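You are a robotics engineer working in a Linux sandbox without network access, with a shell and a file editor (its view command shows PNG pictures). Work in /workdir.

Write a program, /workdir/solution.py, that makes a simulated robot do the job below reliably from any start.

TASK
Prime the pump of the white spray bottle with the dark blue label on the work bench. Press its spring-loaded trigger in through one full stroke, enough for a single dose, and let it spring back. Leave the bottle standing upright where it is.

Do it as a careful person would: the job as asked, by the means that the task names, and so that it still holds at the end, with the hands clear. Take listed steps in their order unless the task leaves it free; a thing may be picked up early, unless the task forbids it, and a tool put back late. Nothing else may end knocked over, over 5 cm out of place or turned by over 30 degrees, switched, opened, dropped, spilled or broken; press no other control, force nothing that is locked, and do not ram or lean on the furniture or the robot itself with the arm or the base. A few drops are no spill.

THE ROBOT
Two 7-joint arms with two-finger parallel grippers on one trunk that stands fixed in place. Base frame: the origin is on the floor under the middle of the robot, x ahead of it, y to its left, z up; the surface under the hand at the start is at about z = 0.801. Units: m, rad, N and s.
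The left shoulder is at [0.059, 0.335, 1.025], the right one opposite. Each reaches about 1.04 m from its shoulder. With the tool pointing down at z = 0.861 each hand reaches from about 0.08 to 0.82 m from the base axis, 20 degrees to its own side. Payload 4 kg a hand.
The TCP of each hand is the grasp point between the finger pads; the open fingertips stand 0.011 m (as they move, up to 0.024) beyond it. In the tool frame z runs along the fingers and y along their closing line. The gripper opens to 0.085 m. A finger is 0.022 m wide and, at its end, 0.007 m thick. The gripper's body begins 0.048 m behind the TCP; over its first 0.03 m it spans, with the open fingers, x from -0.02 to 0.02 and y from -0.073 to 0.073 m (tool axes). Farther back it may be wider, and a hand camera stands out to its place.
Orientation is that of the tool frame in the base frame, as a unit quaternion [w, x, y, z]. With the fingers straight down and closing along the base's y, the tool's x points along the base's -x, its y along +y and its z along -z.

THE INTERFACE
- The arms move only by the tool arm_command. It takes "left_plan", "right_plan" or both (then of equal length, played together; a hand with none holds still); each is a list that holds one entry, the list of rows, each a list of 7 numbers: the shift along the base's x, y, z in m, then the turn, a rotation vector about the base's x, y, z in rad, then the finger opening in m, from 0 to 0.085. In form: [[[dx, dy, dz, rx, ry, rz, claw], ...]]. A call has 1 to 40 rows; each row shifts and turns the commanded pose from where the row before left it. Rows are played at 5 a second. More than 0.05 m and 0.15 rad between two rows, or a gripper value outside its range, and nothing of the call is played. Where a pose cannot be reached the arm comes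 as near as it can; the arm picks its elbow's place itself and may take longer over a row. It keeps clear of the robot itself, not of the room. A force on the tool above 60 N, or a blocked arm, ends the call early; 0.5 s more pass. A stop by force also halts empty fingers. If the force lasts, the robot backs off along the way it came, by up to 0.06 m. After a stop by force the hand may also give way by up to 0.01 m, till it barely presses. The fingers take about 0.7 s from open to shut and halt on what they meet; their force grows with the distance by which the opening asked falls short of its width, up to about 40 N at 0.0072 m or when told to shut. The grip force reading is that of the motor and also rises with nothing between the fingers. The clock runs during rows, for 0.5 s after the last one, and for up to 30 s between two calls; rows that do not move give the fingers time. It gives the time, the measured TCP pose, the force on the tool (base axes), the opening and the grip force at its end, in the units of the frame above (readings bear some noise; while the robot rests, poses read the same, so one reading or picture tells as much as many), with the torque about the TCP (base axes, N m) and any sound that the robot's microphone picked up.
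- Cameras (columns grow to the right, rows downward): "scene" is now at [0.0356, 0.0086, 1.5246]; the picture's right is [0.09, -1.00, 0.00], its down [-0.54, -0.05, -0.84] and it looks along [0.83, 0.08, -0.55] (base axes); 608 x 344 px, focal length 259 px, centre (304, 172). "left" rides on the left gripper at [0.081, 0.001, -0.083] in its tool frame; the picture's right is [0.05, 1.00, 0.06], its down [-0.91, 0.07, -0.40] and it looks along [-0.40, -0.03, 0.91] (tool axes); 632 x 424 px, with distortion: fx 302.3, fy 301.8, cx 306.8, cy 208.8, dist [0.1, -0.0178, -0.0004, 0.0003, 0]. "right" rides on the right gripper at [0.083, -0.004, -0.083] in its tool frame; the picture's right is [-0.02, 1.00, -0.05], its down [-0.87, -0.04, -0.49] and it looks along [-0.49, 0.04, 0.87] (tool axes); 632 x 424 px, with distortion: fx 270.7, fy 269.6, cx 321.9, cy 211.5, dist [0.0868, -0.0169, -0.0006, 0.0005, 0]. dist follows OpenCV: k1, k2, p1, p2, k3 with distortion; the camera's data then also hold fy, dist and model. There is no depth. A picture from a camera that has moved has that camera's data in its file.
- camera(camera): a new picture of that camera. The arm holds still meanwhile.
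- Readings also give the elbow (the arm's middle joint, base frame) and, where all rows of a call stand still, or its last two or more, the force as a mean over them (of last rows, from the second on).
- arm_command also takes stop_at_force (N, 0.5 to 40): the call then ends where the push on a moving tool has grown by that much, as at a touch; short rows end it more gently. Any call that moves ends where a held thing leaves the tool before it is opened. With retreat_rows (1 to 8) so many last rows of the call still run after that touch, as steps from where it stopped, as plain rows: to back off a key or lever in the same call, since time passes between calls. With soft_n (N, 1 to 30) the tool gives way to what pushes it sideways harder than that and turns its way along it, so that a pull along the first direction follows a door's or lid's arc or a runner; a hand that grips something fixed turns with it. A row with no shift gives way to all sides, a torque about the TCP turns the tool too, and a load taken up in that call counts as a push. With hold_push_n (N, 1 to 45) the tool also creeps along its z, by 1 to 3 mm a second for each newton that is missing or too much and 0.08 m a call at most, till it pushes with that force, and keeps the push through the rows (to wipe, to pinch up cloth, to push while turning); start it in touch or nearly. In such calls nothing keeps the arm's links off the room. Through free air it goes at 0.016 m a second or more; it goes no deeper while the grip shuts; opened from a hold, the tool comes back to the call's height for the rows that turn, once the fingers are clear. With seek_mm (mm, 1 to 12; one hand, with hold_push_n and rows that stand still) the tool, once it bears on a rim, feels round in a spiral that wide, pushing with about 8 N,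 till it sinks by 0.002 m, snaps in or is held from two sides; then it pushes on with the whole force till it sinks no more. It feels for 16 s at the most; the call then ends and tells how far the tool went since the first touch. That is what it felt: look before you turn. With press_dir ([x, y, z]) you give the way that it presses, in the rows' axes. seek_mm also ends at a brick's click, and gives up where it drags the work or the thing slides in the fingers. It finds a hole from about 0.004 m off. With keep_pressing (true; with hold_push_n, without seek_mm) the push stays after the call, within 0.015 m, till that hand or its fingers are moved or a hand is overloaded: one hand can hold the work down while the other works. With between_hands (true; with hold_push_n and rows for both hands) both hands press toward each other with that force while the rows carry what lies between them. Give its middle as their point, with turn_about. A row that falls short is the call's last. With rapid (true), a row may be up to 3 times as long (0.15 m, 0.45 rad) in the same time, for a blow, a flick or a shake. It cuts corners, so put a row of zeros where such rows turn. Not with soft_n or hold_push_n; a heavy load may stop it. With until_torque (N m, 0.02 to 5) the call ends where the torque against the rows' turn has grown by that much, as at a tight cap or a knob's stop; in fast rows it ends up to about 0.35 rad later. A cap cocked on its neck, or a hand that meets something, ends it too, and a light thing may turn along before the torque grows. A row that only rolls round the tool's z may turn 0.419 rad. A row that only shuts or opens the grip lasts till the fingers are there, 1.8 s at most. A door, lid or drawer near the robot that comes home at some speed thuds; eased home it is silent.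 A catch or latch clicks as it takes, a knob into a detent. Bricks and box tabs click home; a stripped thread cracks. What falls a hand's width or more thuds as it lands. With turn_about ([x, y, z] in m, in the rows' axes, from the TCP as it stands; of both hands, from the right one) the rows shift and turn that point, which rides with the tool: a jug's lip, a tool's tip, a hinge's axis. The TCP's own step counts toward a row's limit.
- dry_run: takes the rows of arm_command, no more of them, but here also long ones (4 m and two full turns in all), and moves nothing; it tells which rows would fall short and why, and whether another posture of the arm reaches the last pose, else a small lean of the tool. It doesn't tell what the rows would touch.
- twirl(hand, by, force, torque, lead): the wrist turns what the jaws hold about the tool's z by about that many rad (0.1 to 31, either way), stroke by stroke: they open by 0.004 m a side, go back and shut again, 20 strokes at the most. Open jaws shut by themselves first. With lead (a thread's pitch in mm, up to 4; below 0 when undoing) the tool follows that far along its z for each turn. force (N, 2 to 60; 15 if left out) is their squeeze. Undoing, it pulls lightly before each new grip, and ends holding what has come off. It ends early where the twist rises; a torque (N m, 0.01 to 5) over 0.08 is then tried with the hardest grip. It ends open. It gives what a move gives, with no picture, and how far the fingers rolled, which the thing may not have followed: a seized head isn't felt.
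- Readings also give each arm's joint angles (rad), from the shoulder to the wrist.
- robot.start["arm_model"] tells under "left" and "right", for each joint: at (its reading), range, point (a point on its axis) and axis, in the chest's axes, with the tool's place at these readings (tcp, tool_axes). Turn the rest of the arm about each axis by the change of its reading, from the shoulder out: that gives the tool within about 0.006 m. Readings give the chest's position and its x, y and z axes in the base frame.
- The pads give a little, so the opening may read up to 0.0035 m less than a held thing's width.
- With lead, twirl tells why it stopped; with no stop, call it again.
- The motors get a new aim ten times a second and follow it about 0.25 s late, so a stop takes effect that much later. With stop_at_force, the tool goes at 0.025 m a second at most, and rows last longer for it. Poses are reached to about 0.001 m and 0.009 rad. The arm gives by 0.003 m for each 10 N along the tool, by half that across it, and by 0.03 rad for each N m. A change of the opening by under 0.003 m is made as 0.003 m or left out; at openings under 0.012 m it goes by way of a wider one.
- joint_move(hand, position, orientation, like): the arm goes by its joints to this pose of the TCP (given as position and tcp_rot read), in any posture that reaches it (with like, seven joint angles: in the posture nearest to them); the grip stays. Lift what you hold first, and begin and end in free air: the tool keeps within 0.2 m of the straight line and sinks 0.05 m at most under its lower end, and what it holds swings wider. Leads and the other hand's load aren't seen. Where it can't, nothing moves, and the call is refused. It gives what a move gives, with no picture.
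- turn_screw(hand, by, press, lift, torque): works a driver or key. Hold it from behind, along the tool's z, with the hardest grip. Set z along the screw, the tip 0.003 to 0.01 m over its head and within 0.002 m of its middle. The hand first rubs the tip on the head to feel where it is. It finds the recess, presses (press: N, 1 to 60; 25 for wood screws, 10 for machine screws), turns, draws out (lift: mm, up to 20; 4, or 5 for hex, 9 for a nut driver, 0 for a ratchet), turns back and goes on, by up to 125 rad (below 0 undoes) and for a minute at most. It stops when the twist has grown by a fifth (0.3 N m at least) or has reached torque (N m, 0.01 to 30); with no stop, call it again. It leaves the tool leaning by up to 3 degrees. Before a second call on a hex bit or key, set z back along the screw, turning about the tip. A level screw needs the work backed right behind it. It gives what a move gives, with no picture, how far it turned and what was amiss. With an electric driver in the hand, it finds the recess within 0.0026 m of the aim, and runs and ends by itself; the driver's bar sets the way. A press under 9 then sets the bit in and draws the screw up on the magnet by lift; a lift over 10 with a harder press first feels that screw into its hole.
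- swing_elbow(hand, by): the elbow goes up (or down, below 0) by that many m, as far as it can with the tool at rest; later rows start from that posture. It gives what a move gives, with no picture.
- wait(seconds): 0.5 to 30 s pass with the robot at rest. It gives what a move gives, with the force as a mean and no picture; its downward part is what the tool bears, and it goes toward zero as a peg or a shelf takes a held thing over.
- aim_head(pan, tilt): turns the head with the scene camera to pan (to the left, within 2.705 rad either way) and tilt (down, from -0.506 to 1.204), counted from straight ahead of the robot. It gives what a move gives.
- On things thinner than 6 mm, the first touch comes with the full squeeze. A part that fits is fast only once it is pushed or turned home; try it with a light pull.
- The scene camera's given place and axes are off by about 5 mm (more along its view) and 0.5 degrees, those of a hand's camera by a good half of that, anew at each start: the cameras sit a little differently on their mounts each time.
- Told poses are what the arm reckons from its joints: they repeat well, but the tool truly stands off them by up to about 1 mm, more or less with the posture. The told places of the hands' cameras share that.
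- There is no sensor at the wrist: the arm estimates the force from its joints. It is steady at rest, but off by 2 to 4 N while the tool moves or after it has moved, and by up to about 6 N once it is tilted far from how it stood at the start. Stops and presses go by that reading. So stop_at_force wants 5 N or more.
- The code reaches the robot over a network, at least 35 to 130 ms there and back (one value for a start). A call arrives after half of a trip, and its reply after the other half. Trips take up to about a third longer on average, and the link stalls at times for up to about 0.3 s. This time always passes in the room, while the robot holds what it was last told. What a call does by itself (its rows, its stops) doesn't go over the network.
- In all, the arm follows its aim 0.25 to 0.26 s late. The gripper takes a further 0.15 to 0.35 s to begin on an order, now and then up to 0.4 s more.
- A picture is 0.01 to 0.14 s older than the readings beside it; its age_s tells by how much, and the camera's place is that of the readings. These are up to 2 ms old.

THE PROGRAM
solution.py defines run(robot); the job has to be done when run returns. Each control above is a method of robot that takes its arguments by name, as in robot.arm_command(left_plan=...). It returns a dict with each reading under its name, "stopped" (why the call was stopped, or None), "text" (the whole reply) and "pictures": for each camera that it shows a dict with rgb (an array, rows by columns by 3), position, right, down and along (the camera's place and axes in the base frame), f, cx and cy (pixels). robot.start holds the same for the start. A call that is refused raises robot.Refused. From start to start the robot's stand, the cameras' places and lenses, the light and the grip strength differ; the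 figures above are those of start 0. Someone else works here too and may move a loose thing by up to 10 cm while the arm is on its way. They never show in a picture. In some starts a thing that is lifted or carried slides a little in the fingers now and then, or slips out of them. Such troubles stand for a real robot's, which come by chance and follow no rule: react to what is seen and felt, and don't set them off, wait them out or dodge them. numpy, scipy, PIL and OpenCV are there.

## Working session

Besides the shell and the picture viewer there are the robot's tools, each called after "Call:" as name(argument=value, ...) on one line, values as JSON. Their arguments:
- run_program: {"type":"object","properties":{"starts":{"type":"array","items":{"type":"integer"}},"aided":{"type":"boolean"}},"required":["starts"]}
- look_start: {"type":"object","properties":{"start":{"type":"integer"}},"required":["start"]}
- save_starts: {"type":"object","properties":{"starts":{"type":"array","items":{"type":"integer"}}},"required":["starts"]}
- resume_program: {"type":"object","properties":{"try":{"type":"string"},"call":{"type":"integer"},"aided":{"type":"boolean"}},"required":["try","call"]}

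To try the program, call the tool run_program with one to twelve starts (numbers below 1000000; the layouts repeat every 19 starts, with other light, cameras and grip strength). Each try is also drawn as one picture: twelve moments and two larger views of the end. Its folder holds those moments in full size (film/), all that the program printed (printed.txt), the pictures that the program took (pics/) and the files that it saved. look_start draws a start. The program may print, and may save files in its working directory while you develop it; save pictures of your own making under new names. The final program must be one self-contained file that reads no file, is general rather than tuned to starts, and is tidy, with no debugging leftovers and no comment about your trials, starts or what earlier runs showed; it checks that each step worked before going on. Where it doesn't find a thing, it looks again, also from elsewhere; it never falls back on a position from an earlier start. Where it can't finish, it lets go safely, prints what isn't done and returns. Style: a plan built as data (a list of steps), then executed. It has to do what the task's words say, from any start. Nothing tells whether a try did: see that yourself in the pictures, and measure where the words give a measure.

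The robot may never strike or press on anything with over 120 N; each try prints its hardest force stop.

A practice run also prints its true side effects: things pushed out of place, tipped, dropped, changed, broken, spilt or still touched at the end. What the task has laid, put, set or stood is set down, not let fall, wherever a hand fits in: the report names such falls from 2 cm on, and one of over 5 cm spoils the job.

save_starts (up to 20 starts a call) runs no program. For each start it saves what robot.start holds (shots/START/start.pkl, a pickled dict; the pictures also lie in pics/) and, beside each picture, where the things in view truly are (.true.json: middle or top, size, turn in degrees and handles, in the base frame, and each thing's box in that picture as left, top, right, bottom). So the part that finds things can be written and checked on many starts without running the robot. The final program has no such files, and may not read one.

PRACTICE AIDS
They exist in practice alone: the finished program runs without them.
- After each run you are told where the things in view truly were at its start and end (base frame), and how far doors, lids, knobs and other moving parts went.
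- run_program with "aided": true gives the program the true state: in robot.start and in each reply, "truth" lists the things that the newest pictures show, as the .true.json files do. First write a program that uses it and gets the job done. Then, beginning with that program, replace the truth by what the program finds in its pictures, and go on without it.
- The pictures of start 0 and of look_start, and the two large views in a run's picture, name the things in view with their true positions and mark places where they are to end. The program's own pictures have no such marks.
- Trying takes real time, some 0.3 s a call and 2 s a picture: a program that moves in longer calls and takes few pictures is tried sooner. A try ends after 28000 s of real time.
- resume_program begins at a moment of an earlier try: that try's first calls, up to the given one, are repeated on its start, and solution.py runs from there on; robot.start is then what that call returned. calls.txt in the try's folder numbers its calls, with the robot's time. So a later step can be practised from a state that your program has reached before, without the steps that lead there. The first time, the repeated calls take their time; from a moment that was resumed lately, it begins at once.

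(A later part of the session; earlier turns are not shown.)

```bash
cd /workdir && cat mk.sh && wc -l src/* && cat src/f_job.py
```

```text
cat src/[a-f]_*.py > see.py
if [ "$1" = final ]; then cp see.py solution.py; else cat see.py src/z_dev.py > solution.py; fi
   33 src/a_head.py
  145 src/b_model.py
  184 src/c_see.py
   28 src/d_cal.py
  133 src/e_arm.py
  262 src/f_job.py
   57 src/z_dev.py
  842 total
# ---------------------------------------------------------------------------------------------
# The job.

PARKED = {"left": (0.38, 0.48, CLEAR_HEIGHT), "right": (0.38, -0.48, CLEAR_HEIGHT)}
HEAD_AIMS = [(0.0, 0.6), (0.6, 0.6), (-0.6, 0.6), (0.3, 0.95), (-0.3, 0.3)]
TOP_PARTS = ["collar", "head", "nozzle", "trigger"]
GOOD_MATCH, FAIR_MATCH = 0.52, 0.42
FINGER_STEP = 0.0032
ATTEMPTS = 6


class Failure(Exception):
    """A step did not work."""


class Job:
    def __init__(self, robot):
        self.robot, self.state = robot, robot.start
        self.arms = {hand: Arm(robot.start, hand) for hand in PARKED}
        self.mounts = {}
        self.views = []
        self.bottle = self.grip = None
        self.grip_height = GRIP_HEIGHT
        self.holding = self.pressed = False

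    # Moving.

    def call(self, control, **arguments):
        self.state = getattr(self.robot, control)(**arguments)
        if self.state["stopped"]:
            raise Failure(self.state["stopped"])

    def tool(self, hand):
        rotation = Rotation.from_quat(np.roll(self.state[hand + "_tcp_rot"], -1))
        return np.array(self.state[hand + "_position"]), rotation.as_matrix()

    def joints(self, hand):
        return np.array(self.state[hand + "_joint angles"])

    def opening(self):
        return self.state[self.grip.hand + "_gripper_width"]

    def play(self, hand, rows):
        for first in range(0, len(rows), 40):
            self.call("arm_command", **{hand + "_plan": [np.array(rows[first:first + 40]).tolist()]})

    def move(self, hand, position, rotation, pace=0.03):
        """A straight move with the hand open; tells whether it got there."""
        here, turned = self.tool(hand)
        shift, turn = position - here, turn_between(turned, rotation)
        count = int(max(np.linalg.norm(shift) / pace, np.linalg.norm(turn) / 0.08)) + 1
        self.play(hand, [[*shift / count, *turn / count, OPEN]] * count + [[0] * 6 + [OPEN]])
        here, turned = self.tool(hand)
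        return np.linalg.norm(position - here) < 0.003 and np.linalg.norm(turn_between(turned, rotation)) < 0.04

    def take_posture(self, hand, joints):
        points, _, rotation = self.arms[hand].pose(joints)
        self.call("joint_move", hand=hand, position=points[-1].tolist(), like=joints.tolist(),
                  orientation=np.roll(Rotation.from_matrix(rotation).as_quat(), 1).tolist())

    def swing_over(self, hand, goal, leg=0.8):
        """Goes by the joints to above a posture, in short legs that stay above the bottle."""
        now = self.joints(hand)
        try:
            for joints in np.linspace(now, goal, int(abs(goal - now)[:6].max() / leg) + 2):
                joints = self.arms[hand].lifted(joints)
                if abs(joints - self.joints(hand)).max() > 0.02:
                    self.take_posture(hand, joints)
        except self.robot.Refused:
            if leg < 0.3:
                raise
            self.swing_over(hand, goal, leg / 2)

    def park(self, hand):
        if np.linalg.norm(self.tool(hand)[0] - PARKED[hand]) > 0.05:
            self.swing_over(hand, np.array(self.robot.start[hand + "_joint angles"]))
            self.move(hand, np.array(PARKED[hand]), self.tool(hand)[1])

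    def go(self, station):
        grip, bottle = self.grip, self.bottle
        if not self.move(grip.hand, grip.position(bottle, station), grip.rotation(bottle), 0.015):
            raise Failure("the hand did not get to its place")

    def set_fingers(self, opening):
        self.play(self.grip.hand, [[0] * 6 + [opening]] * 2)

    def follow_trigger(self, goal):
        """Takes the fingers to an opening while the hand keeps the pad at the collar in place."""
        hand = self.grip.hand
        for _ in range(4):
            count = max(int(abs(goal - self.opening()) / FINGER_STEP), 1)
            openings = np.linspace(self.opening(), goal, count + 1)
            poses = [self.tool(hand)] + [self.grip.stroke_pose(self.bottle, w) for w in openings]
            # The fingers answer about a row late, so they are told a row ahead.
            rows = [[*(after[0] - before[0]), *turn_between(before[1], after[1]), opening]
                    for before, after, opening in zip(poses, poses[1:], [*openings[1:], goal])]
            try:
                return self.play(hand, rows)
            except Failure as stop:
                if "left the tool" not in str(stop):
                    raise
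        self.set_fingers(goal)

    # Looking.

    def picture(self, camera):
        return View(self.robot.camera(camera=camera)["pictures"][camera])

    def look(self):
        """A view from the working hand, corrected for how its camera sits."""
        hand = self.grip.hand
        view = self.picture(hand)
        position, rotation = self.tool(hand)
        if hand not in self.mounts:
            shift, match = mount_error([View(self.robot.start["pictures"][hand]), view], position, rotation)
            if match > GOOD_MATCH:
                self.mounts[hand] = shift
        view.eye += rotation @ self.mounts.get(hand, np.zeros(3))
        return view

    def sightings(self):
        """Searches for the bottle from one viewpoint after another."""
        if self.grip:
            yield search_near(self.look(), self.bottle)
        yield search_bench(self.picture("scene"))
        self.grip = None
        for hand in PARKED:
            self.park(hand)
        for pan, tilt in HEAD_AIMS:
            self.call("aim_head", pan=pan, tilt=tilt)
            self.call("wait", seconds=0.5)
            yield search_bench(self.picture("scene"))

    # The steps.

    def find_bottle(self):
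        seen = []
        for bottle, match in self.sightings():
            seen.append((match, bottle))
            if match > GOOD_MATCH:
                break
        match, bottle = max(seen)
        if match < FAIR_MATCH:
            raise Failure("no picture shows it")
        self.bottle, self.grip = bottle, None

    def come_beside(self):
        for grip in grips(self.arms, self.bottle, self.grip_height):
            for joints in grip.postures(self.arms[grip.hand], self.bottle, self.joints(grip.hand)):
                try:
                    self.park("left" if grip.hand == "right" else "right")
                    self.swing_over(grip.hand, joints)
                    self.take_posture(grip.hand, joints)
                except self.robot.Refused:
                    continue
                self.grip = grip
                return self.go(FAR)
        raise Failure("neither hand reaches the trigger")

    def take_aim(self):
        """Places the bottle by the hand's own camera, and squares the grip as far as the arm allows."""
        self.views = [self.look()]
        bottle, match = search_near(self.views[0], self.bottle)
        if match < GOOD_MATCH:
            raise Failure("the hand's camera does not show the bottle")
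        hand = self.grip.hand
        for grip in grips(self.arms, bottle, self.grip_height):
            if (grip.hand == hand and grip.rotation(bottle)[:, 2] @ self.tool(hand)[1][:, 2] > 0.85
                    and grip.way_in(self.arms[hand], bottle, self.joints(hand))):
                self.bottle, self.grip = bottle, grip
                return
        raise Failure("the bottle is out of reach from this posture")

    def close_in(self, station):
        """Goes to a station and adds its view to the fit, which holds only if the bottle stayed."""
        self.go(station)
        self.views = self.views[-2:] + [self.look()]
        bottle = refine(self.views, self.bottle, (0.012, 0.008, 0.005, 0.003, 0.002, 0.0015))
        if min(view.match(bottle, TOP_PARTS) for view in self.views[-2:]) < FAIR_MATCH:
            raise Failure("the bottle is no longer where it was seen")
        self.bottle = bottle

    def press(self):
        rest, full = (self.grip.width(self.bottle, pulled) for pulled in (0, STROKE))
        self.go(AROUND)
        self.holding = True
        self.follow_trigger(rest + 0.005)
        self.set_fingers(rest + 0.0015)
        self.set_fingers(rest - 0.002)
        self.follow_trigger(full - 0.004)
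        if self.state[self.grip.hand + "_grip_force"] < 3:
            raise Failure("the pad has missed the trigger")
        self.pressed = self.opening() < full + 0.0015
        self.set_fingers(full - 0.0095)
        self.pressed |= self.opening() < full + 0.0015
        if not self.pressed:
            self.grip_height = LOW_GRIP_HEIGHT
            raise Failure("the trigger did not go all the way in")

    def release(self):
        self.follow_trigger(self.grip.width(self.bottle, 0) + 0.007)
        self.set_fingers(OPEN)
        if self.opening() < OPEN - 0.004:
            raise Failure("the fingers did not open")
        self.holding = False

    def withdraw(self):
        """Draws the hand straight back to the far station's distance."""
        position, rotation = self.tool(self.grip.hand)
        along = rotation[:, 2]
        back = (position - self.grip.position(self.bottle, FAR)) @ along
        if back > 0.01 and not self.move(self.grip.hand, position - back * along, rotation, 0.015):
            raise Failure("the hand did not get all the way back")

    def inspect(self):
        view = self.look()
        bottle, match = search_near(view, self.bottle)
        if match < FAIR_MATCH:
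            raise Failure("the bottle is not seen standing in its place")
        pulled = max(np.linspace(0, STROKE, 6), key=lambda angle: view.match(bottle, ["trigger"], angle))
        if pulled > STROKE / 4:
            raise Failure("the trigger has not sprung back")

    def let_go(self):
        try:
            if self.holding:
                self.release()
            if self.grip:
                self.withdraw()
        except (Failure, self.robot.Refused) as trouble:
            print(f"Could not clear the hand: {trouble}.")


PLAN = [
    ("find the bottle", Job.find_bottle),
    ("bring a hand beside the bottle", Job.come_beside),
    ("take aim", Job.take_aim),
    *(("close in on the trigger", Job.close_in, station) for station in WAY_IN),
    ("press the trigger", Job.press),
    ("release the trigger", Job.release),
    ("draw the hand back", Job.withdraw),
    ("confirm the result", Job.inspect),
]


def run(robot):
    """Works through the plan; starts it over after a trouble, but never gives a second dose."""
    job = Job(robot)
    for _ in range(ATTEMPTS):
        for name, step, *arguments in PLAN:
            try:
                step(job, *arguments)
            except (Failure, robot.Refused) as trouble:
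                print(f"Could not {name}: {trouble}.")
                job.let_go()
                break
        else:
            print("Done: the trigger went through one stroke and sprang back, and the bottle stands.")
            return
        if job.pressed:
            break
    print(f"Not done: {name}; the trigger was {'' if job.pressed else 'not '}pressed through its stroke.")
```

```bash
cd /workdir && cat src/a_head.py src/b_model.py src/c_see.py
```

```text
"""Prime the pump of a spray bottle with one full stroke of its trigger.

An outline model of the bottle is fitted to the pictures. One hand then comes in level from the
side, with one pad behind the collar and one in front of the trigger, so that the squeeze puts no
net push on the bottle, which stays standing.
"""
from collections import namedtuple

import cv2
import numpy as np
from scipy.optimize import least_squares
from scipy.spatial import ConvexHull
from scipy.spatial.transform import Rotation

UP = np.array([0.0, 0.0, 1.0])


def unit(v):
    return v / (np.linalg.norm(v, axis=-1, keepdims=True) + 1e-12)


def heading(angle):
    return np.array([np.cos(angle), np.sin(angle), 0.0])


def wrapped(angle):
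    return (angle + np.pi) % (2 * np.pi) - np.pi


def turn_between(first, second):
    return Rotation.from_matrix(second @ first.T).as_rotvec()


# ---------------------------------------------------------------------------------------------
# The bottle's shape, in mm for a bottle 260 mm tall: x along the nozzle, z up from its foot.

NOTHING, WHITE, BLUE = 0, 1, 2
# Sections of the body: height, half length, half width, squareness.
SECTIONS = [(0, 45, 23, 2.7), (5, 49.3, 25.8, 2.7), (11, 50, 27.7, 2.7), (91, 50.1, 28, 2.7),
            (101, 49.6, 27.7, 2.7), (111, 46.5, 26.3, 2.4), (123, 40.6, 25, 2.1),
            (139, 33, 22, 1.8), (156, 22.7, 18.4, 1.8), (171, 15, 15, 2), (179, 13.3, 13.1, 2),
            (201, 13, 13, 2)]
LABEL_LOW, LABEL_HIGH, LABEL_HALF = 13.0, 96.8, 46.7
COLLAR_RADIUS = 15.6
# Side profiles, each with the half width at which it lies.
HEAD = [([(42.8, 259), (38.5, 261), (-20, 258), (-27, 254.8), (-30.8, 249.7), (-36.8, 229),
          (11, 229.8), (42.3, 239.7)], 9.3),
        ([(40.8, 258), (38.5, 259), (-20, 256), (-26, 253.2), (-28.8, 249), (-34.8, 229),
          (11, 231.8), (40.3, 241.7)], 11.3)]
TAIL = [([(-36.8, 229), (-38.4, 223), (-35, 218.4), (-30.4, 218), (-14, 229.4)], 9.3),
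        ([(-34.8, 229), (-36.4, 223), (-35, 220.4), (-31.4, 220), (-16, 229.4)], 11.3)]
NOZZLE = [([(42, 243.2), (42, 257), (55.3, 257), (55.3, 243.2)], 6.7)]
TRIGGER = [[(38.4, 238.5), (45.1, 212.1), (37.7, 214), (28.9, 238.5)],
           [(45.1, 212.1), (42.2, 194.7), (36.6, 194.4), (37.7, 214)]]
TRIGGER_HALF = 5.6
PIVOT = np.array([33.5, 239.7])
STROKE = np.radians(20)

Part = namedtuple("Part", "name colour corners faces")
Outline = namedtuple("Outline", "points normals inner outer names")


def ring(z, a, b, squareness=2, count=32):
    t = np.linspace(0, 2 * np.pi, count, endpoint=False)
    circle = np.c_[np.cos(t), np.sin(t)]
    return np.c_[np.sign(circle) * abs(circle) ** (2 / squareness) * [a, b], np.full(count, z)]


def solid(name, colour, corners):
    corners = np.vstack(corners).astype(float)
    return Part(name, colour, corners, np.unique(ConvexHull(corners).equations.round(6), axis=0))


def lofted(name, colour, sections):
    return solid(name, colour, [ring(*section) for section in sections])


def extruded(name, colour, profiles):
    return solid(name, colour, [(x, y, z) for profile, half in profiles
                                for x, z in profile for y in (-half, half)])


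def pulled_profile(profile, pulled):
    c, s = np.cos(pulled), np.sin(pulled)
    return (profile - PIVOT) @ [[c, -s], [s, c]] + PIVOT


def trigger_parts(pulled):
    return [extruded("trigger", BLUE, [(pulled_profile(profile, pulled), TRIGGER_HALF)])
            for profile in TRIGGER]


def label_border(side):
    _, a, b, squareness = SECTIONS[2]
    x = LABEL_HALF * np.sin(np.linspace(-np.pi / 2, np.pi / 2, 21))
    arc = np.c_[x, side * b * (1 - abs(x / a) ** squareness) ** (1 / squareness), 0 * x]
    return np.vstack([arc + LABEL_LOW * UP, arc[::-1] + LABEL_HIGH * UP])


FIXED_PARTS = [
    lofted("body", WHITE, SECTIONS[:9]),
    *(lofted("neck", WHITE, SECTIONS[i:i + 2]) for i in (8, 9, 10)),
    lofted("collar", BLUE, [(z, COLLAR_RADIUS, COLLAR_RADIUS) for z in (201, 218.2)]),
    lofted("collar", BLUE, [(z, 10.3, 10.3) for z in (218.2, 232)]),
    extruded("head", WHITE, HEAD),
    extruded("head", WHITE, TAIL),
    extruded("nozzle", BLUE, NOZZLE),
]


def cast(parts, eye, points):
    """For rays from the eye through the points: the colour met, the part, and how far beyond."""
    rays = points - eye
    reach = np.full(len(rays), 9.0)
    met = np.full(len(rays), -1)
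    for i, part in enumerate(parts):
        slope = rays @ part.faces[:, :3].T + 1e-12
        t = -(part.faces[:, :3] @ eye + part.faces[:, 3]) / slope
        enter, leave = np.where(slope < 0, t, 0).max(1), np.where(slope > 0, t, 9).min(1)
        hit = (enter < leave) & (enter < reach)
        reach[hit], met[hit] = enter[hit], i
    colour = np.array([part.colour for part in parts] + [NOTHING])[met]
    x, _, z = (eye + rays * reach[:, None]).T
    colour[(met == 0) & (z > LABEL_LOW) & (z < LABEL_HIGH) & (abs(x) < LABEL_HALF)] = BLUE
    return colour, met, (reach - 1) * np.linalg.norm(rays, axis=1)


def outline(eye, spacing, pulled=0.0):
    """The colour borders seen from the eye; normals point from blue to white to background."""
    parts = FIXED_PARTS + trigger_parts(pulled)
    sight = 170 * UP - eye
    across = unit(np.cross(sight, UP))
    axes = np.c_[across, unit(np.cross(sight, across))]
    points, tangents, owners = [], [], []
    for i, corners in enumerate([p.corners for p in parts] + [label_border(1), label_border(-1)]):
        flat = (corners - eye) @ axes * (sight @ sight) / ((corners - eye) @ sight)[:, None]
        loop = np.arange(len(flat))
        if i < len(parts):
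            loop = cv2.convexHull(flat.astype(np.float32), returnPoints=False)[:, 0]
        loop = np.r_[loop, loop[0]]
        run = np.r_[0, np.cumsum(np.linalg.norm(np.diff(flat[loop], axis=0), axis=1))]
        step = spacing * (2 if corners[:, 2].max() < 160 else 1)
        at = np.arange(step / 2, run[-1], step)
        k = np.searchsorted(run, at) - 1
        side = corners[loop[k + 1]] - corners[loop[k]]
        points.append(corners[loop[k]] + side * ((at - run[k]) / np.diff(run)[k])[:, None])
        tangents.append(side)
        owners += [i] * len(at)
    points, owners = np.vstack(points), np.array(owners)
    normals = unit(np.cross(np.vstack(tangents), points - eye))
    inner, met, inner_depth = cast(parts, eye, points - normals)
    outer, _, outer_depth = cast(parts, eye, points + normals)
    keep = (inner != outer) & (outer_depth > -4) & np.where(
        owners < len(parts), met == owners, (abs(inner_depth) < 5) & (outer_depth < 5))
    normals[outer > inner] *= -1
    names = np.array([part.name for part in parts] + ["label"] * 2)[owners]
    return Outline(*(column[keep] for column in (
        points, normals, np.maximum(inner, outer), np.minimum(inner, outer), names)))


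class Bottle(namedtuple("Bottle", "x y z yaw size")):
    """The middle of the foot, the nozzle's heading, and the size against the model's."""

    @property
    def foot(self):
        return np.array(self[:3])

    @property
    def axes(self):
        return np.array([heading(self.yaw), heading(self.yaw + np.pi / 2), UP])

    def to_base(self, points):
        return self.foot + np.asarray(points) @ self.axes * self.size / 1000

    def to_model(self, points):
        return (points - self.foot) @ self.axes.T * 1000 / self.size


# ---------------------------------------------------------------------------------------------
# Finding the bottle in pictures.

BENCH_HEIGHT = 0.801
AWAY_FROM_BLUE = unit(np.array([1.0, 0.2, -0.5], np.float32))


def sample(image, pixels):
    pixels = pixels.astype(np.float32)
    return cv2.remap(image, pixels[..., 0], pixels[..., 1], cv2.INTER_LINEAR,
                     borderMode=cv2.BORDER_REPLICATE)


def edge_field(image, blur, floor=0.015):
    """Per pixel: the direction in which blue ends, and the doubled angle of any colour edge."""
    image = cv2.GaussianBlur(image, (0, 0), blur)
    gy, gx = np.gradient(image, axis=(0, 1))
    xx, yy, xy = (gx * gx).sum(2), (gy * gy).sum(2), (gx * gy).sum(2)
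    bx, by = gx @ AWAY_FROM_BLUE, gy @ AWAY_FROM_BLUE
    blue, strength = np.sqrt(bx * bx + by * by + 4 * floor ** 2), xx + yy + floor ** 2
    return np.dstack([bx / blue, by / blue, (xx - yy) / strength, 2 * xy / strength])


def edge_pattern(normals, line):
    """What edge_field holds along an outline with these normals in the picture."""
    x, y = normals.T
    signed = (line.inner == BLUE) * np.where(line.outer == WHITE, 1.0, 0.5)
    return np.c_[signed * x, signed * y, (1 - signed) * (x * x - y * y), (1 - signed) * 2 * x * y]


class View:
    """A picture with its camera."""

    def __init__(self, picture):
        self.eye = np.array(picture["position"], float)
        self.axes = np.array([picture["right"], picture["down"], picture["along"]], float)
        self.focal = np.array([picture["f"], picture.get("fy", picture["f"])])
        self.centre = np.array([picture["cx"], picture["cy"]]) - 0.5
        self.dist = picture.get("dist", np.zeros(5))
        self.image = np.log(np.asarray(picture["rgb"], np.float32) + 80)
        self.field = edge_field(self.image, 0.9)

    def project(self, points):
        """Pixels of base points; what lies far out of view lands outside the picture."""
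        x, y, z = np.moveaxis((points - self.eye) @ self.axes.T, -1, 0)
        z = np.maximum(z, np.hypot(x, y) / 2 + 1e-9)
        x, y = x / z, y / z
        k1, k2, p1, p2, k3 = self.dist
        r = x * x + y * y
        gain = 1 + np.polyval([k3, k2, k1, 0], np.minimum(r, 2.5))
        return self.centre + self.focal * np.stack([
            x * gain + 2 * p1 * x * y + p2 * (r + 2 * x * x),
            y * gain + 2 * p2 * x * y + p1 * (r + 2 * y * y)], -1)

    def shows(self, pixels):
        return ((pixels > 2) & (pixels < np.array(self.image.shape[1::-1]) - 3)).all(-1)

    def pixel_size(self, bottle):
        return np.linalg.norm(bottle.to_base(190 * UP) - self.eye) / self.focal[0]

    def trace(self, bottle, pulled=0.0):
        """The bottle's outline as far as it is in the picture, with its pixels and normals."""
        spacing = np.clip(1500 * self.pixel_size(bottle), 2.5, 5)
        line = outline(bottle.to_model(self.eye), spacing, pulled)
        pixels = self.project(bottle.to_base(line.points))
        normals = unit(self.project(bottle.to_base(line.points + line.normals)) - pixels)
        keep = self.shows(pixels)
        return Outline(*(column[keep] for column in line)), pixels[keep], normals[keep]

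    def match(self, bottle, names=None, pulled=0.0):
        """How well the picture's edges follow the outline: 0 by chance, 1 at best."""
        line, pixels, normals = self.trace(bottle, pulled)
        keep = np.isin(line.names, names or line.names)
        if keep.sum() < 8:
            return 0.0
        found = sample(self.field, pixels[None])[0]
        return float((found * edge_pattern(normals, line)).sum(1)[keep].mean())

    def edges_near(self, bottle, reach):
        """Pairs outline points with the clearest edge within reach (pixels) along their normal."""
        line, pixels, normals = self.trace(bottle)
        if not len(pixels):
            return line.points, pixels, normals
        steps = np.linspace(-reach, reach, 2 * int(4 * reach) + 1)
        probes = pixels[:, None] + steps[:, None] * normals[:, None]
        smooth = cv2.GaussianBlur(self.image, (0, 0), 0.7)
        change = (sample(smooth, probes + 0.7 * normals[:, None])
                  - sample(smooth, probes - 0.7 * normals[:, None]))
        agreement = np.einsum("ijk,ik->ij", sample(self.field, probes), edge_pattern(normals, line))
        merit = np.linalg.norm(change, axis=2) * (agreement > 0.2) * np.exp(-0.3 * (steps / reach) ** 2)
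        best = merit.argmax(1)
        trust = agreement[np.arange(len(best)), best].clip(0) * (abs(steps[best]) < reach)
        return line.points, pixels + steps[best, None] * normals, normals * trust[:, None]


def refine(views, bottle, reaches):
    """Fits the bottle to the edges of all views, looking less far (m) for them in each round."""
    for reach in reaches:
        widths = [np.clip(reach / view.pixel_size(bottle), 1.5, 14) for view in views]
        pairs = [view.edges_near(bottle, width) for view, width in zip(views, widths)]
        before = np.array(bottle)

        def misfit(values):
            guess = Bottle(*values)
            terms = [[(guess.z - BENCH_HEIGHT) / 0.01, (guess.size - 1) / 0.08],
                     (values - before) / [0.05, 0.05, 0.05, 1, 1]]
            for view, width, (points, edges, normals) in zip(views, widths, pairs):
                off = ((view.project(guess.to_base(points)) - edges) * normals).sum(1)
                terms.append(np.sign(off) * np.sqrt(np.log1p((3 * off / width) ** 2)) * width / 3)
            return np.concatenate(terms)

        bottle = Bottle(*least_squares(misfit, before, x_scale=[1, 1, 1, 20, 5], max_nfev=12).x)
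    return bottle


def bearings(rays):
    return np.stack([np.arctan2(rays[..., 1], rays[..., 0]),
                     np.arctan2(rays[..., 2], np.hypot(rays[..., 0], rays[..., 1]))], -1)


def candidates(view, ranges, middle, spread, cell, foot_z, size):
    """The likeliest bottles at these ranges from the camera, within spread of a bearing.

    The picture is unrolled about the vertical in cells of that angle, so that the bottle's
    outline is the same at every bearing and can be slid along the rows.
    """
    pan = middle + np.arange(-spread - 0.6, spread + 0.6, cell)
    rise = np.arange(-1.5, 0.7, cell)[:, None]
    rays = np.stack(np.broadcast_arrays(np.cos(rise) * np.cos(pan), np.cos(rise) * np.sin(pan),
                                        np.sin(rise)), -1)
    pixels = view.project(view.eye + rays)
    unrolled = sample(cv2.GaussianBlur(view.image, (0, 0), 0.4 * cell * view.focal[0]), pixels)
    field = cv2.GaussianBlur(edge_field(unrolled, 0.8) * view.shows(pixels)[..., None], (0, 0), 0.6)
    margin = int(0.6 / cell)
    rows = np.lib.stride_tricks.sliding_window_view(
        np.ascontiguousarray(field.transpose(2, 0, 1)), len(pan) - 2 * margin, axis=2)
    turns = np.arange(0, 2 * np.pi, np.pi / 12)
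    scores = np.zeros((len(turns), len(ranges), rows.shape[-1]))
    for i, turn in enumerate(turns):
        for j, distance in enumerate(ranges):
            ahead = Bottle(view.eye[0] + distance, view.eye[1], foot_z, turn, size)
            if j % 16 == 0:
                line = outline(ahead.to_model(view.eye), 7)
            at = bearings(ahead.to_base(line.points) - view.eye)
            normals = unit(bearings(ahead.to_base(line.points + line.normals) - view.eye) - at)
            column = np.rint(at[:, 0] / cell + margin).astype(int).clip(0, 2 * margin)
            row = np.rint((at[:, 1] - rise[0]) / cell).astype(int).clip(0, len(rise) - 1)
            pattern = edge_pattern(normals, line).T.astype(np.float32)
            scores[i, j] = np.einsum("cp,cpk->k", pattern, rows[:, row, column]) / len(row)
    found = []
    for _ in range(6):
        i, j, k = np.unravel_index(scores.argmax(), scores.shape)
        x, y, _ = view.eye + ranges[j] * heading(pan[k + margin])
        found.append(Bottle(x, y, foot_z, turns[i] + pan[k + margin], size))
        scores[abs(wrapped(turns - turns[i])) < 0.6, max(j - 6, 0):j + 7, max(k - 6, 0):k + 7] = -1
    return found


def best_fit(view, guesses):
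    """The best of the guesses once fitted, with its match."""
    fits = [refine([view], guess, (0.01, 0.007, 0.004)) for guess in guesses]
    best = refine([view], max(fits, key=view.match), (0.004, 0.002, 0.002))
    likely = abs(best.size - 1) < 0.22 and abs(best.z - BENCH_HEIGHT) < 0.04
    return best, view.match(best) * likely


def search_bench(view):
    """Looks for the bottle anywhere at bench height in a picture from the head."""
    ranges, middle = np.arange(0.35, 1.25, 0.007), bearings(view.axes[2])[0]
    return best_fit(view, [guess for size in (0.93, 1.02, 1.11) for guess in
                           candidates(view, ranges, middle, 1.1, 0.004, BENCH_HEIGHT, size)])


def search_near(view, bottle, radius=0.14):
    """Looks for the bottle around the place where it was last seen."""
    offset = bottle.foot - view.eye
    distance = np.hypot(*offset[:2])
    ranges = np.arange(max(distance - radius, 0.08), distance + radius, 0.005)
    cell = 0.004 / np.linalg.norm(offset + 0.15 * UP)
    return best_fit(view, [bottle] + candidates(
        view, ranges, bearings(offset)[0], np.arcsin(min(radius / distance, 0.9)), cell,
        bottle.z, bottle.size))
```

```bash
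cd /workdir && cat src/d_cal.py src/e_arm.py src/z_dev.py; cat summ.sh
```

```text
# Edges of an open finger's pad in the tool frame, in mm: from, to, number of probes.
PAD_EDGES = [((-8, 42, 10.4), (8, 42, 10.4), 10), ((10.4, 44, 9.7), (10.4, 48.5, 9.7), 10),
             ((-10.6, 42.6, -22), (-10.6, 42.6, 8), 14), ((10.4, 49.8, -24), (10.4, 49.8, 8), 10),
             ((10.4, 44.6, -24), (10.4, 44.6, 8), 6), ((10.4, 45, -27.7), (10.4, 49, -27.7), 4)]


def mount_error(views, position, rotation):
    """How far a hand camera truly sits from its told place (tool frame), judged by the open pads.

    The pose is the tool's at the last view. Also gives how well the pads matched, 0 to 1.
    """
    points, ways = (np.vstack(rows) for rows in zip(*[
        (np.linspace(a, b, n) * [1, side, 1], np.tile(unit(np.subtract(b, a)) * [1, side, 1], (n, 1)))
        for a, b, n in PAD_EDGES for side in (-1, 1)]))
    points, ways = position + points @ rotation.T / 1000, ways @ rotation.T / 1000
    view = views[-1]
    x, y = unit(view.project(points + ways) - view.project(points)).T
    pattern = np.c_[y * y - x * x, -2 * x * y]
    shift = np.zeros(3)
    for step, count, blur, floor in ((0.001, 14, 1.3, 0.015), (0.0003, 5, 0.8, 0.06)):
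        field = np.mean([edge_field(v.image, blur, floor)[..., 2:] for v in views], axis=0)
        shifts = shift + step * (np.indices([2 * count + 1] * 3).reshape(3, -1).T - count)
        pixels = view.project(points - (shifts @ rotation.T)[:, None])
        scores = ((sample(field, pixels) * pattern).sum(2) * view.shows(pixels)).mean(1)
        shift = shifts[scores.argmax()]
    return shift, scores.max()


# ---------------------------------------------------------------------------------------------
# Choosing the hand and the way in.

OPEN = 0.085
PAD_HALF = 0.011
GRIP_HEIGHT = 208.5          # of the pads' upper edge on the model: on the collar, under the tail
LOW_GRIP_HEIGHT = 202.0      # more leverage, for a stiff trigger
STROKE_ROLL = np.radians(3.5)    # the trigger dips as it swings, and the hand rolls with it
CLEAR_HEIGHT = 1.2           # a tool at this height passes over the bottle
# Stations of the hand: how far behind and above the grip.
FAR, AROUND = (0.22, 0.03), (0.0, 0.0)
WAY_IN = [(0.145, 0.012), (0.085, 0.0), (0.042, 0.0), AROUND]
# Rough joint angles for a level hand with its camera on top.
LEVEL_POSTURES = [(0.0, 1.0, -0.4, 1.8, 0.3, -1.1, 0.2), (0.0, 1.0, 0.4, 1.8, -0.3, -1.1, -0.2),
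                  (-0.4, 1.3, -1.2, 1.0, -0.4, 1.0, 1.7), (0.4, 1.3, 1.2, 1.0, 0.4, 1.0, -1.7),
                  (2.3, -1.0, 2.1, 1.8, 0.8, -1.0, 0.2), (-2.3, -1.0, -2.1, 1.8, -0.8, -1.0, -0.2)]


class Arm:
    """An arm's kinematics."""

    def __init__(self, start, hand):
        model = start["arm_model"][hand]
        chest, axes = np.array(start["chest position"]), np.array(start["chest axes"])
        self.zero = np.array(model["at"])
        self.limits = np.array(model["range"]).T + [[0.3, 0.15, 0.3, 0.3, 0.3, 0.15, 0.3],
                                                    [-0.3, -0.15, -0.3, -0.15, -0.3, -0.15, -0.3]]
        self.points = chest + np.array(model["point"] + [model["tcp"]]) @ axes
        self.axes = unit(np.array(model["axis"]) @ axes)
        self.tool = (np.array(model["tool_axes"]) @ axes).T

    def pose(self, joints):
        """The joints' places followed by the TCP's, the joints' axes, and the tool's rotation."""
        turns = Rotation.from_rotvec(self.axes * (joints - self.zero)[:, None]).as_matrix()
        total, points, axes = np.eye(3), [self.points[0]], []
        for turn, axis, link in zip(turns, self.axes, np.diff(self.points, axis=0)):
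            total = total @ turn
            axes.append(total @ axis)
            points.append(points[-1] + total @ link)
        return np.array(points), np.array(axes), total @ self.tool

    def spans(self, position, rotation):
        """Whether the arm is long enough for a tool pose."""
        upper, fore, hand = np.linalg.norm(np.diff(self.points[1::2], axis=0), axis=1)
        return np.linalg.norm(position - hand * rotation[:, 2] - self.points[1]) < upper + fore

    def solve(self, position, rotation, joints, turn_weight=0.3):
        """Joint angles for a tool pose, near the given ones and well inside their ranges.

        Also tells whether they reach it, with the elbow above the tool.
        """
        joints = np.array(joints, float)
        for _ in range(40):
            points, axes, tool = self.pose(joints)
            error = np.r_[position - points[-1], turn_weight * turn_between(tool, rotation)]
            if np.linalg.norm(error) < 3e-4:
                return joints, points[3, 2] > position[2] + 0.02
            slope = np.c_[np.cross(axes, points[-1] - points[:-1]), turn_weight * axes]
            step = slope @ np.linalg.solve(slope.T @ slope + 3e-4 * np.eye(6), error)
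            joints = np.clip(joints + step / max(1, abs(step).max() / 0.3), *self.limits)
        return joints, False

    def lifted(self, joints):
        """The nearest posture with the TCP straight above, at the clear height or higher."""
        points, _, tool = self.pose(joints)
        x, y, z = points[-1]
        return self.solve(np.array([x, y, max(z, CLEAR_HEIGHT)]), tool, joints, turn_weight=0)[0]


class Grip(namedtuple("Grip", "hand side skew height")):
    """A level pinch from the bottle's left (side 1) or right (-1), turned off square by skew."""

    def rotation(self, bottle):
        along = heading(bottle.yaw + self.skew - self.side * np.pi / 2)
        return np.c_[UP, np.cross(along, UP), along]

    def width(self, bottle, pulled):
        """The span from the back of the collar to the pad's spot on the trigger."""
        knee, tip = TRIGGER[1][:2]
        spot = np.interp(self.height, (tip[1], knee[1]), (tip[0], knee[0])), self.height
        front = pulled_profile(spot, pulled)[0] * np.cos(self.skew) + TRIGGER_HALF * abs(np.sin(self.skew))
        return (COLLAR_RADIUS + front) * bottle.size / 1000

    def position(self, bottle, station):
        behind, above = station
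        along = self.rotation(bottle)[:, 2]
        collar, trigger = bottle.to_base([(0, 0, self.height), (PIVOT[0], 0, self.height)])
        across = self.width(bottle, 0) / 2 - COLLAR_RADIUS * bottle.size / 1000
        depth = (trigger - collar) @ along / 2 - 0.002
        return (collar + across * heading(bottle.yaw + self.skew) + (depth - behind) * along
                + (above - PAD_HALF) * UP)

    def stroke_pose(self, bottle, opening):
        """The tool pose that leaves the bottle in its place with the fingers at this opening."""
        rest, full = self.width(bottle, 0), self.width(bottle, STROKE)
        opening = np.clip(opening, full, rest)
        roll = Rotation.from_rotvec(bottle.axes[1] * STROKE_ROLL * (rest - opening) / (rest - full))
        closing = heading(bottle.yaw + self.skew)
        back_pad = self.position(bottle, AROUND) - closing * rest / 2 + PAD_HALF * UP
        return (back_pad + roll.apply(closing * opening / 2 - PAD_HALF * UP),
                roll.as_matrix() @ self.rotation(bottle))

    def way_in(self, arm, bottle, joints):
        """Joint angles along the straight way from the far station to the grip; empty if none."""
        rotation, way = self.rotation(bottle), []
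        for position in np.linspace(self.position(bottle, FAR), self.position(bottle, AROUND), 6):
            joints, reached = arm.solve(position, rotation, joints)
            if not reached or way and abs(joints - way[-1]).max() > 0.35:
                return []
            way.append(joints)
        return way

    def postures(self, arm, bottle, joints):
        """Postures to go in from; first those near these joints that keep the wrist bent."""
        def cost(way):
            return np.linalg.norm((way[0] - joints)[:4]) - 4 * min(abs(np.array(way)[:, 5]).min(), 0.5)

        if not all(arm.spans(self.position(bottle, s), self.rotation(bottle)) for s in (FAR, AROUND)):
            return []
        ways = filter(None, (self.way_in(arm, bottle, like) for like in LEVEL_POSTURES))
        return [way[0] for way in sorted(ways, key=cost)]


def grips(arms, bottle, height):
    """All ways to pinch the bottle, the squarest and handiest first."""
    def awkwardness(grip):
        outward = unit((bottle.foot - arms[grip.hand].points[1]) * [1, 1, 0])
        return abs(grip.skew) + 0.3 * np.arccos(outward @ grip.rotation(bottle)[:, 2])

    return sorted((Grip(hand, side, skew, height) for hand in arms for side in (1, -1)
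                   for skew in np.radians(np.arange(-44, 45, 4))), key=awkwardness)




import pickle, builtins
def print(*a):
    with open('dev.txt', 'a') as f: builtins.print(*a, file=f)
    if str(a[0]).startswith(('Could', 'Done', 'Not', 'REF', 'STOP')): builtins.print(*a)
np.set_printoptions(precision=4, suppress=True, linewidth=200)
TRUTH = {}; LOG = []
def brief():
    t = TRUTH.get('spray bottle trigger', {}); b = TRUTH.get('spray bottle', {})
    return t.get('now'), t.get('pivot'), b.get('centre'), b.get('yaw'), b.get('tilt'), b.get('foot_top_z')
def report(j, name):
    b = j.bottle
    if b is None: return
    s = f"#{name} t={j.state['time']} b={np.array(b[:3])} {np.degrees(b.yaw):.1f} {b.size:.3f} m={[round(v.match(b, TOP_PARTS), 2) for v in j.views]}"
    t = TRUTH.get('spray bottle trigger')
    if t: s += f" err={((b.to_base([PIVOT[0], 0, PIVOT[1]]) - t['pivot']) * 1e3).round(1)} {np.degrees(wrapped(b.yaw + np.pi / 2 - np.arctan2(t['axis'][1], t['axis'][0]))):.1f}"
    if j.grip: s += f" {j.grip.hand} {j.grip.side} {np.degrees(j.grip.skew):.0f} q={np.round(j.state[j.grip.hand + '_joint angles'], 1)}"
    LOG.append(('step', name, tuple(b), dict(j.mounts)))
    print(s)
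class Spy:
    def __init__(s, r): s.r = r; s.start = r.start; s.Refused = r.Refused
    def __getattr__(s, n):
        def f(**k):
            try: r = getattr(s.r, n)(**k)
            except s.Refused as e: print('REFUSED', n, e, np.round(k.get('like', 0), 2)); raise
            if n == 'joint_move': print('  jm', np.round(k['like'], 2), np.round(r[k['hand'] + '_joint angles'], 2), np.round(k['position'], 2), r['time'])
            if r['stopped']: print('STOPPED', r['stopped'])
            for t in r.get('truth', []): TRUTH[t['name']] = t
            if n == 'camera': LOG.append(('pic', k['camera'], r['pictures'][k['camera']], dict(TRUTH)))
            for key in r:
                if 'sound' in key or 'heard' in key: print('#', key, r[key])
            return r
        return f
def _wrap(f):
    def g(j, *a):
        f(j, *a); report(j, f.__name__)
    return g
PLAN = [(n, _wrap(f), *a) for n, f, *a in PLAN]
PEEK = True
def _w2(f):
    def g(j, w):
        f(j, w); h = j.grip.hand; rest = j.grip.width(j.bottle, 0); full = j.grip.width(j.bottle, STROKE)
        peek = PEEK and w < full
        if peek: j.look()
        print(f"  {f.__name__} asked {w*1e3:.1f} got {j.opening()*1e3:.1f} (rest {rest*1e3:.1f} full {full*1e3:.1f}) F={j.state[h+'_grip_force']} {j.state[h+'_force']}", brief() if peek else '')
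    return g
Job.set_fingers = _w2(Job.set_fingers); Job.follow_trigger = _w2(Job.follow_trigger)
def _w3(f):
    def g(*a):
        r = f(*a); print(' ', f.__name__, np.array(r[0]), round(r[1], 2)); return r
    return g
search_near = _w3(search_near); search_bench = _w3(search_bench); mount_error = _w3(mount_error)
_run = run
def run(robot):
    try: _run(Spy(robot))
    finally: pickle.dump(LOG, open('log.pkl', 'wb'))
for d in $(ls -d runs/$1_start* | sort -t t -k3 -n); do echo "== $d $(grep -m1 search_bench $d/dev.txt | awk '{print $NF}') near $(grep search_near $d/dev.txt | awk '{printf "%s ",$NF}') clicks $(grep -c heard $d/dev.txt)"; grep '#close_in' $d/dev.txt | tail -1 | cut -d']' -f2-; grep -E 'Could|STOP|REF' $d/dev.txt; grep -B3 '#press' $d/dev.txt | grep asked | tail -2| sed -E 's/ +[a-z_]+ asked/  /; s/\[[^]]*\]//g' | tr '\n' ' '; echo; done
```

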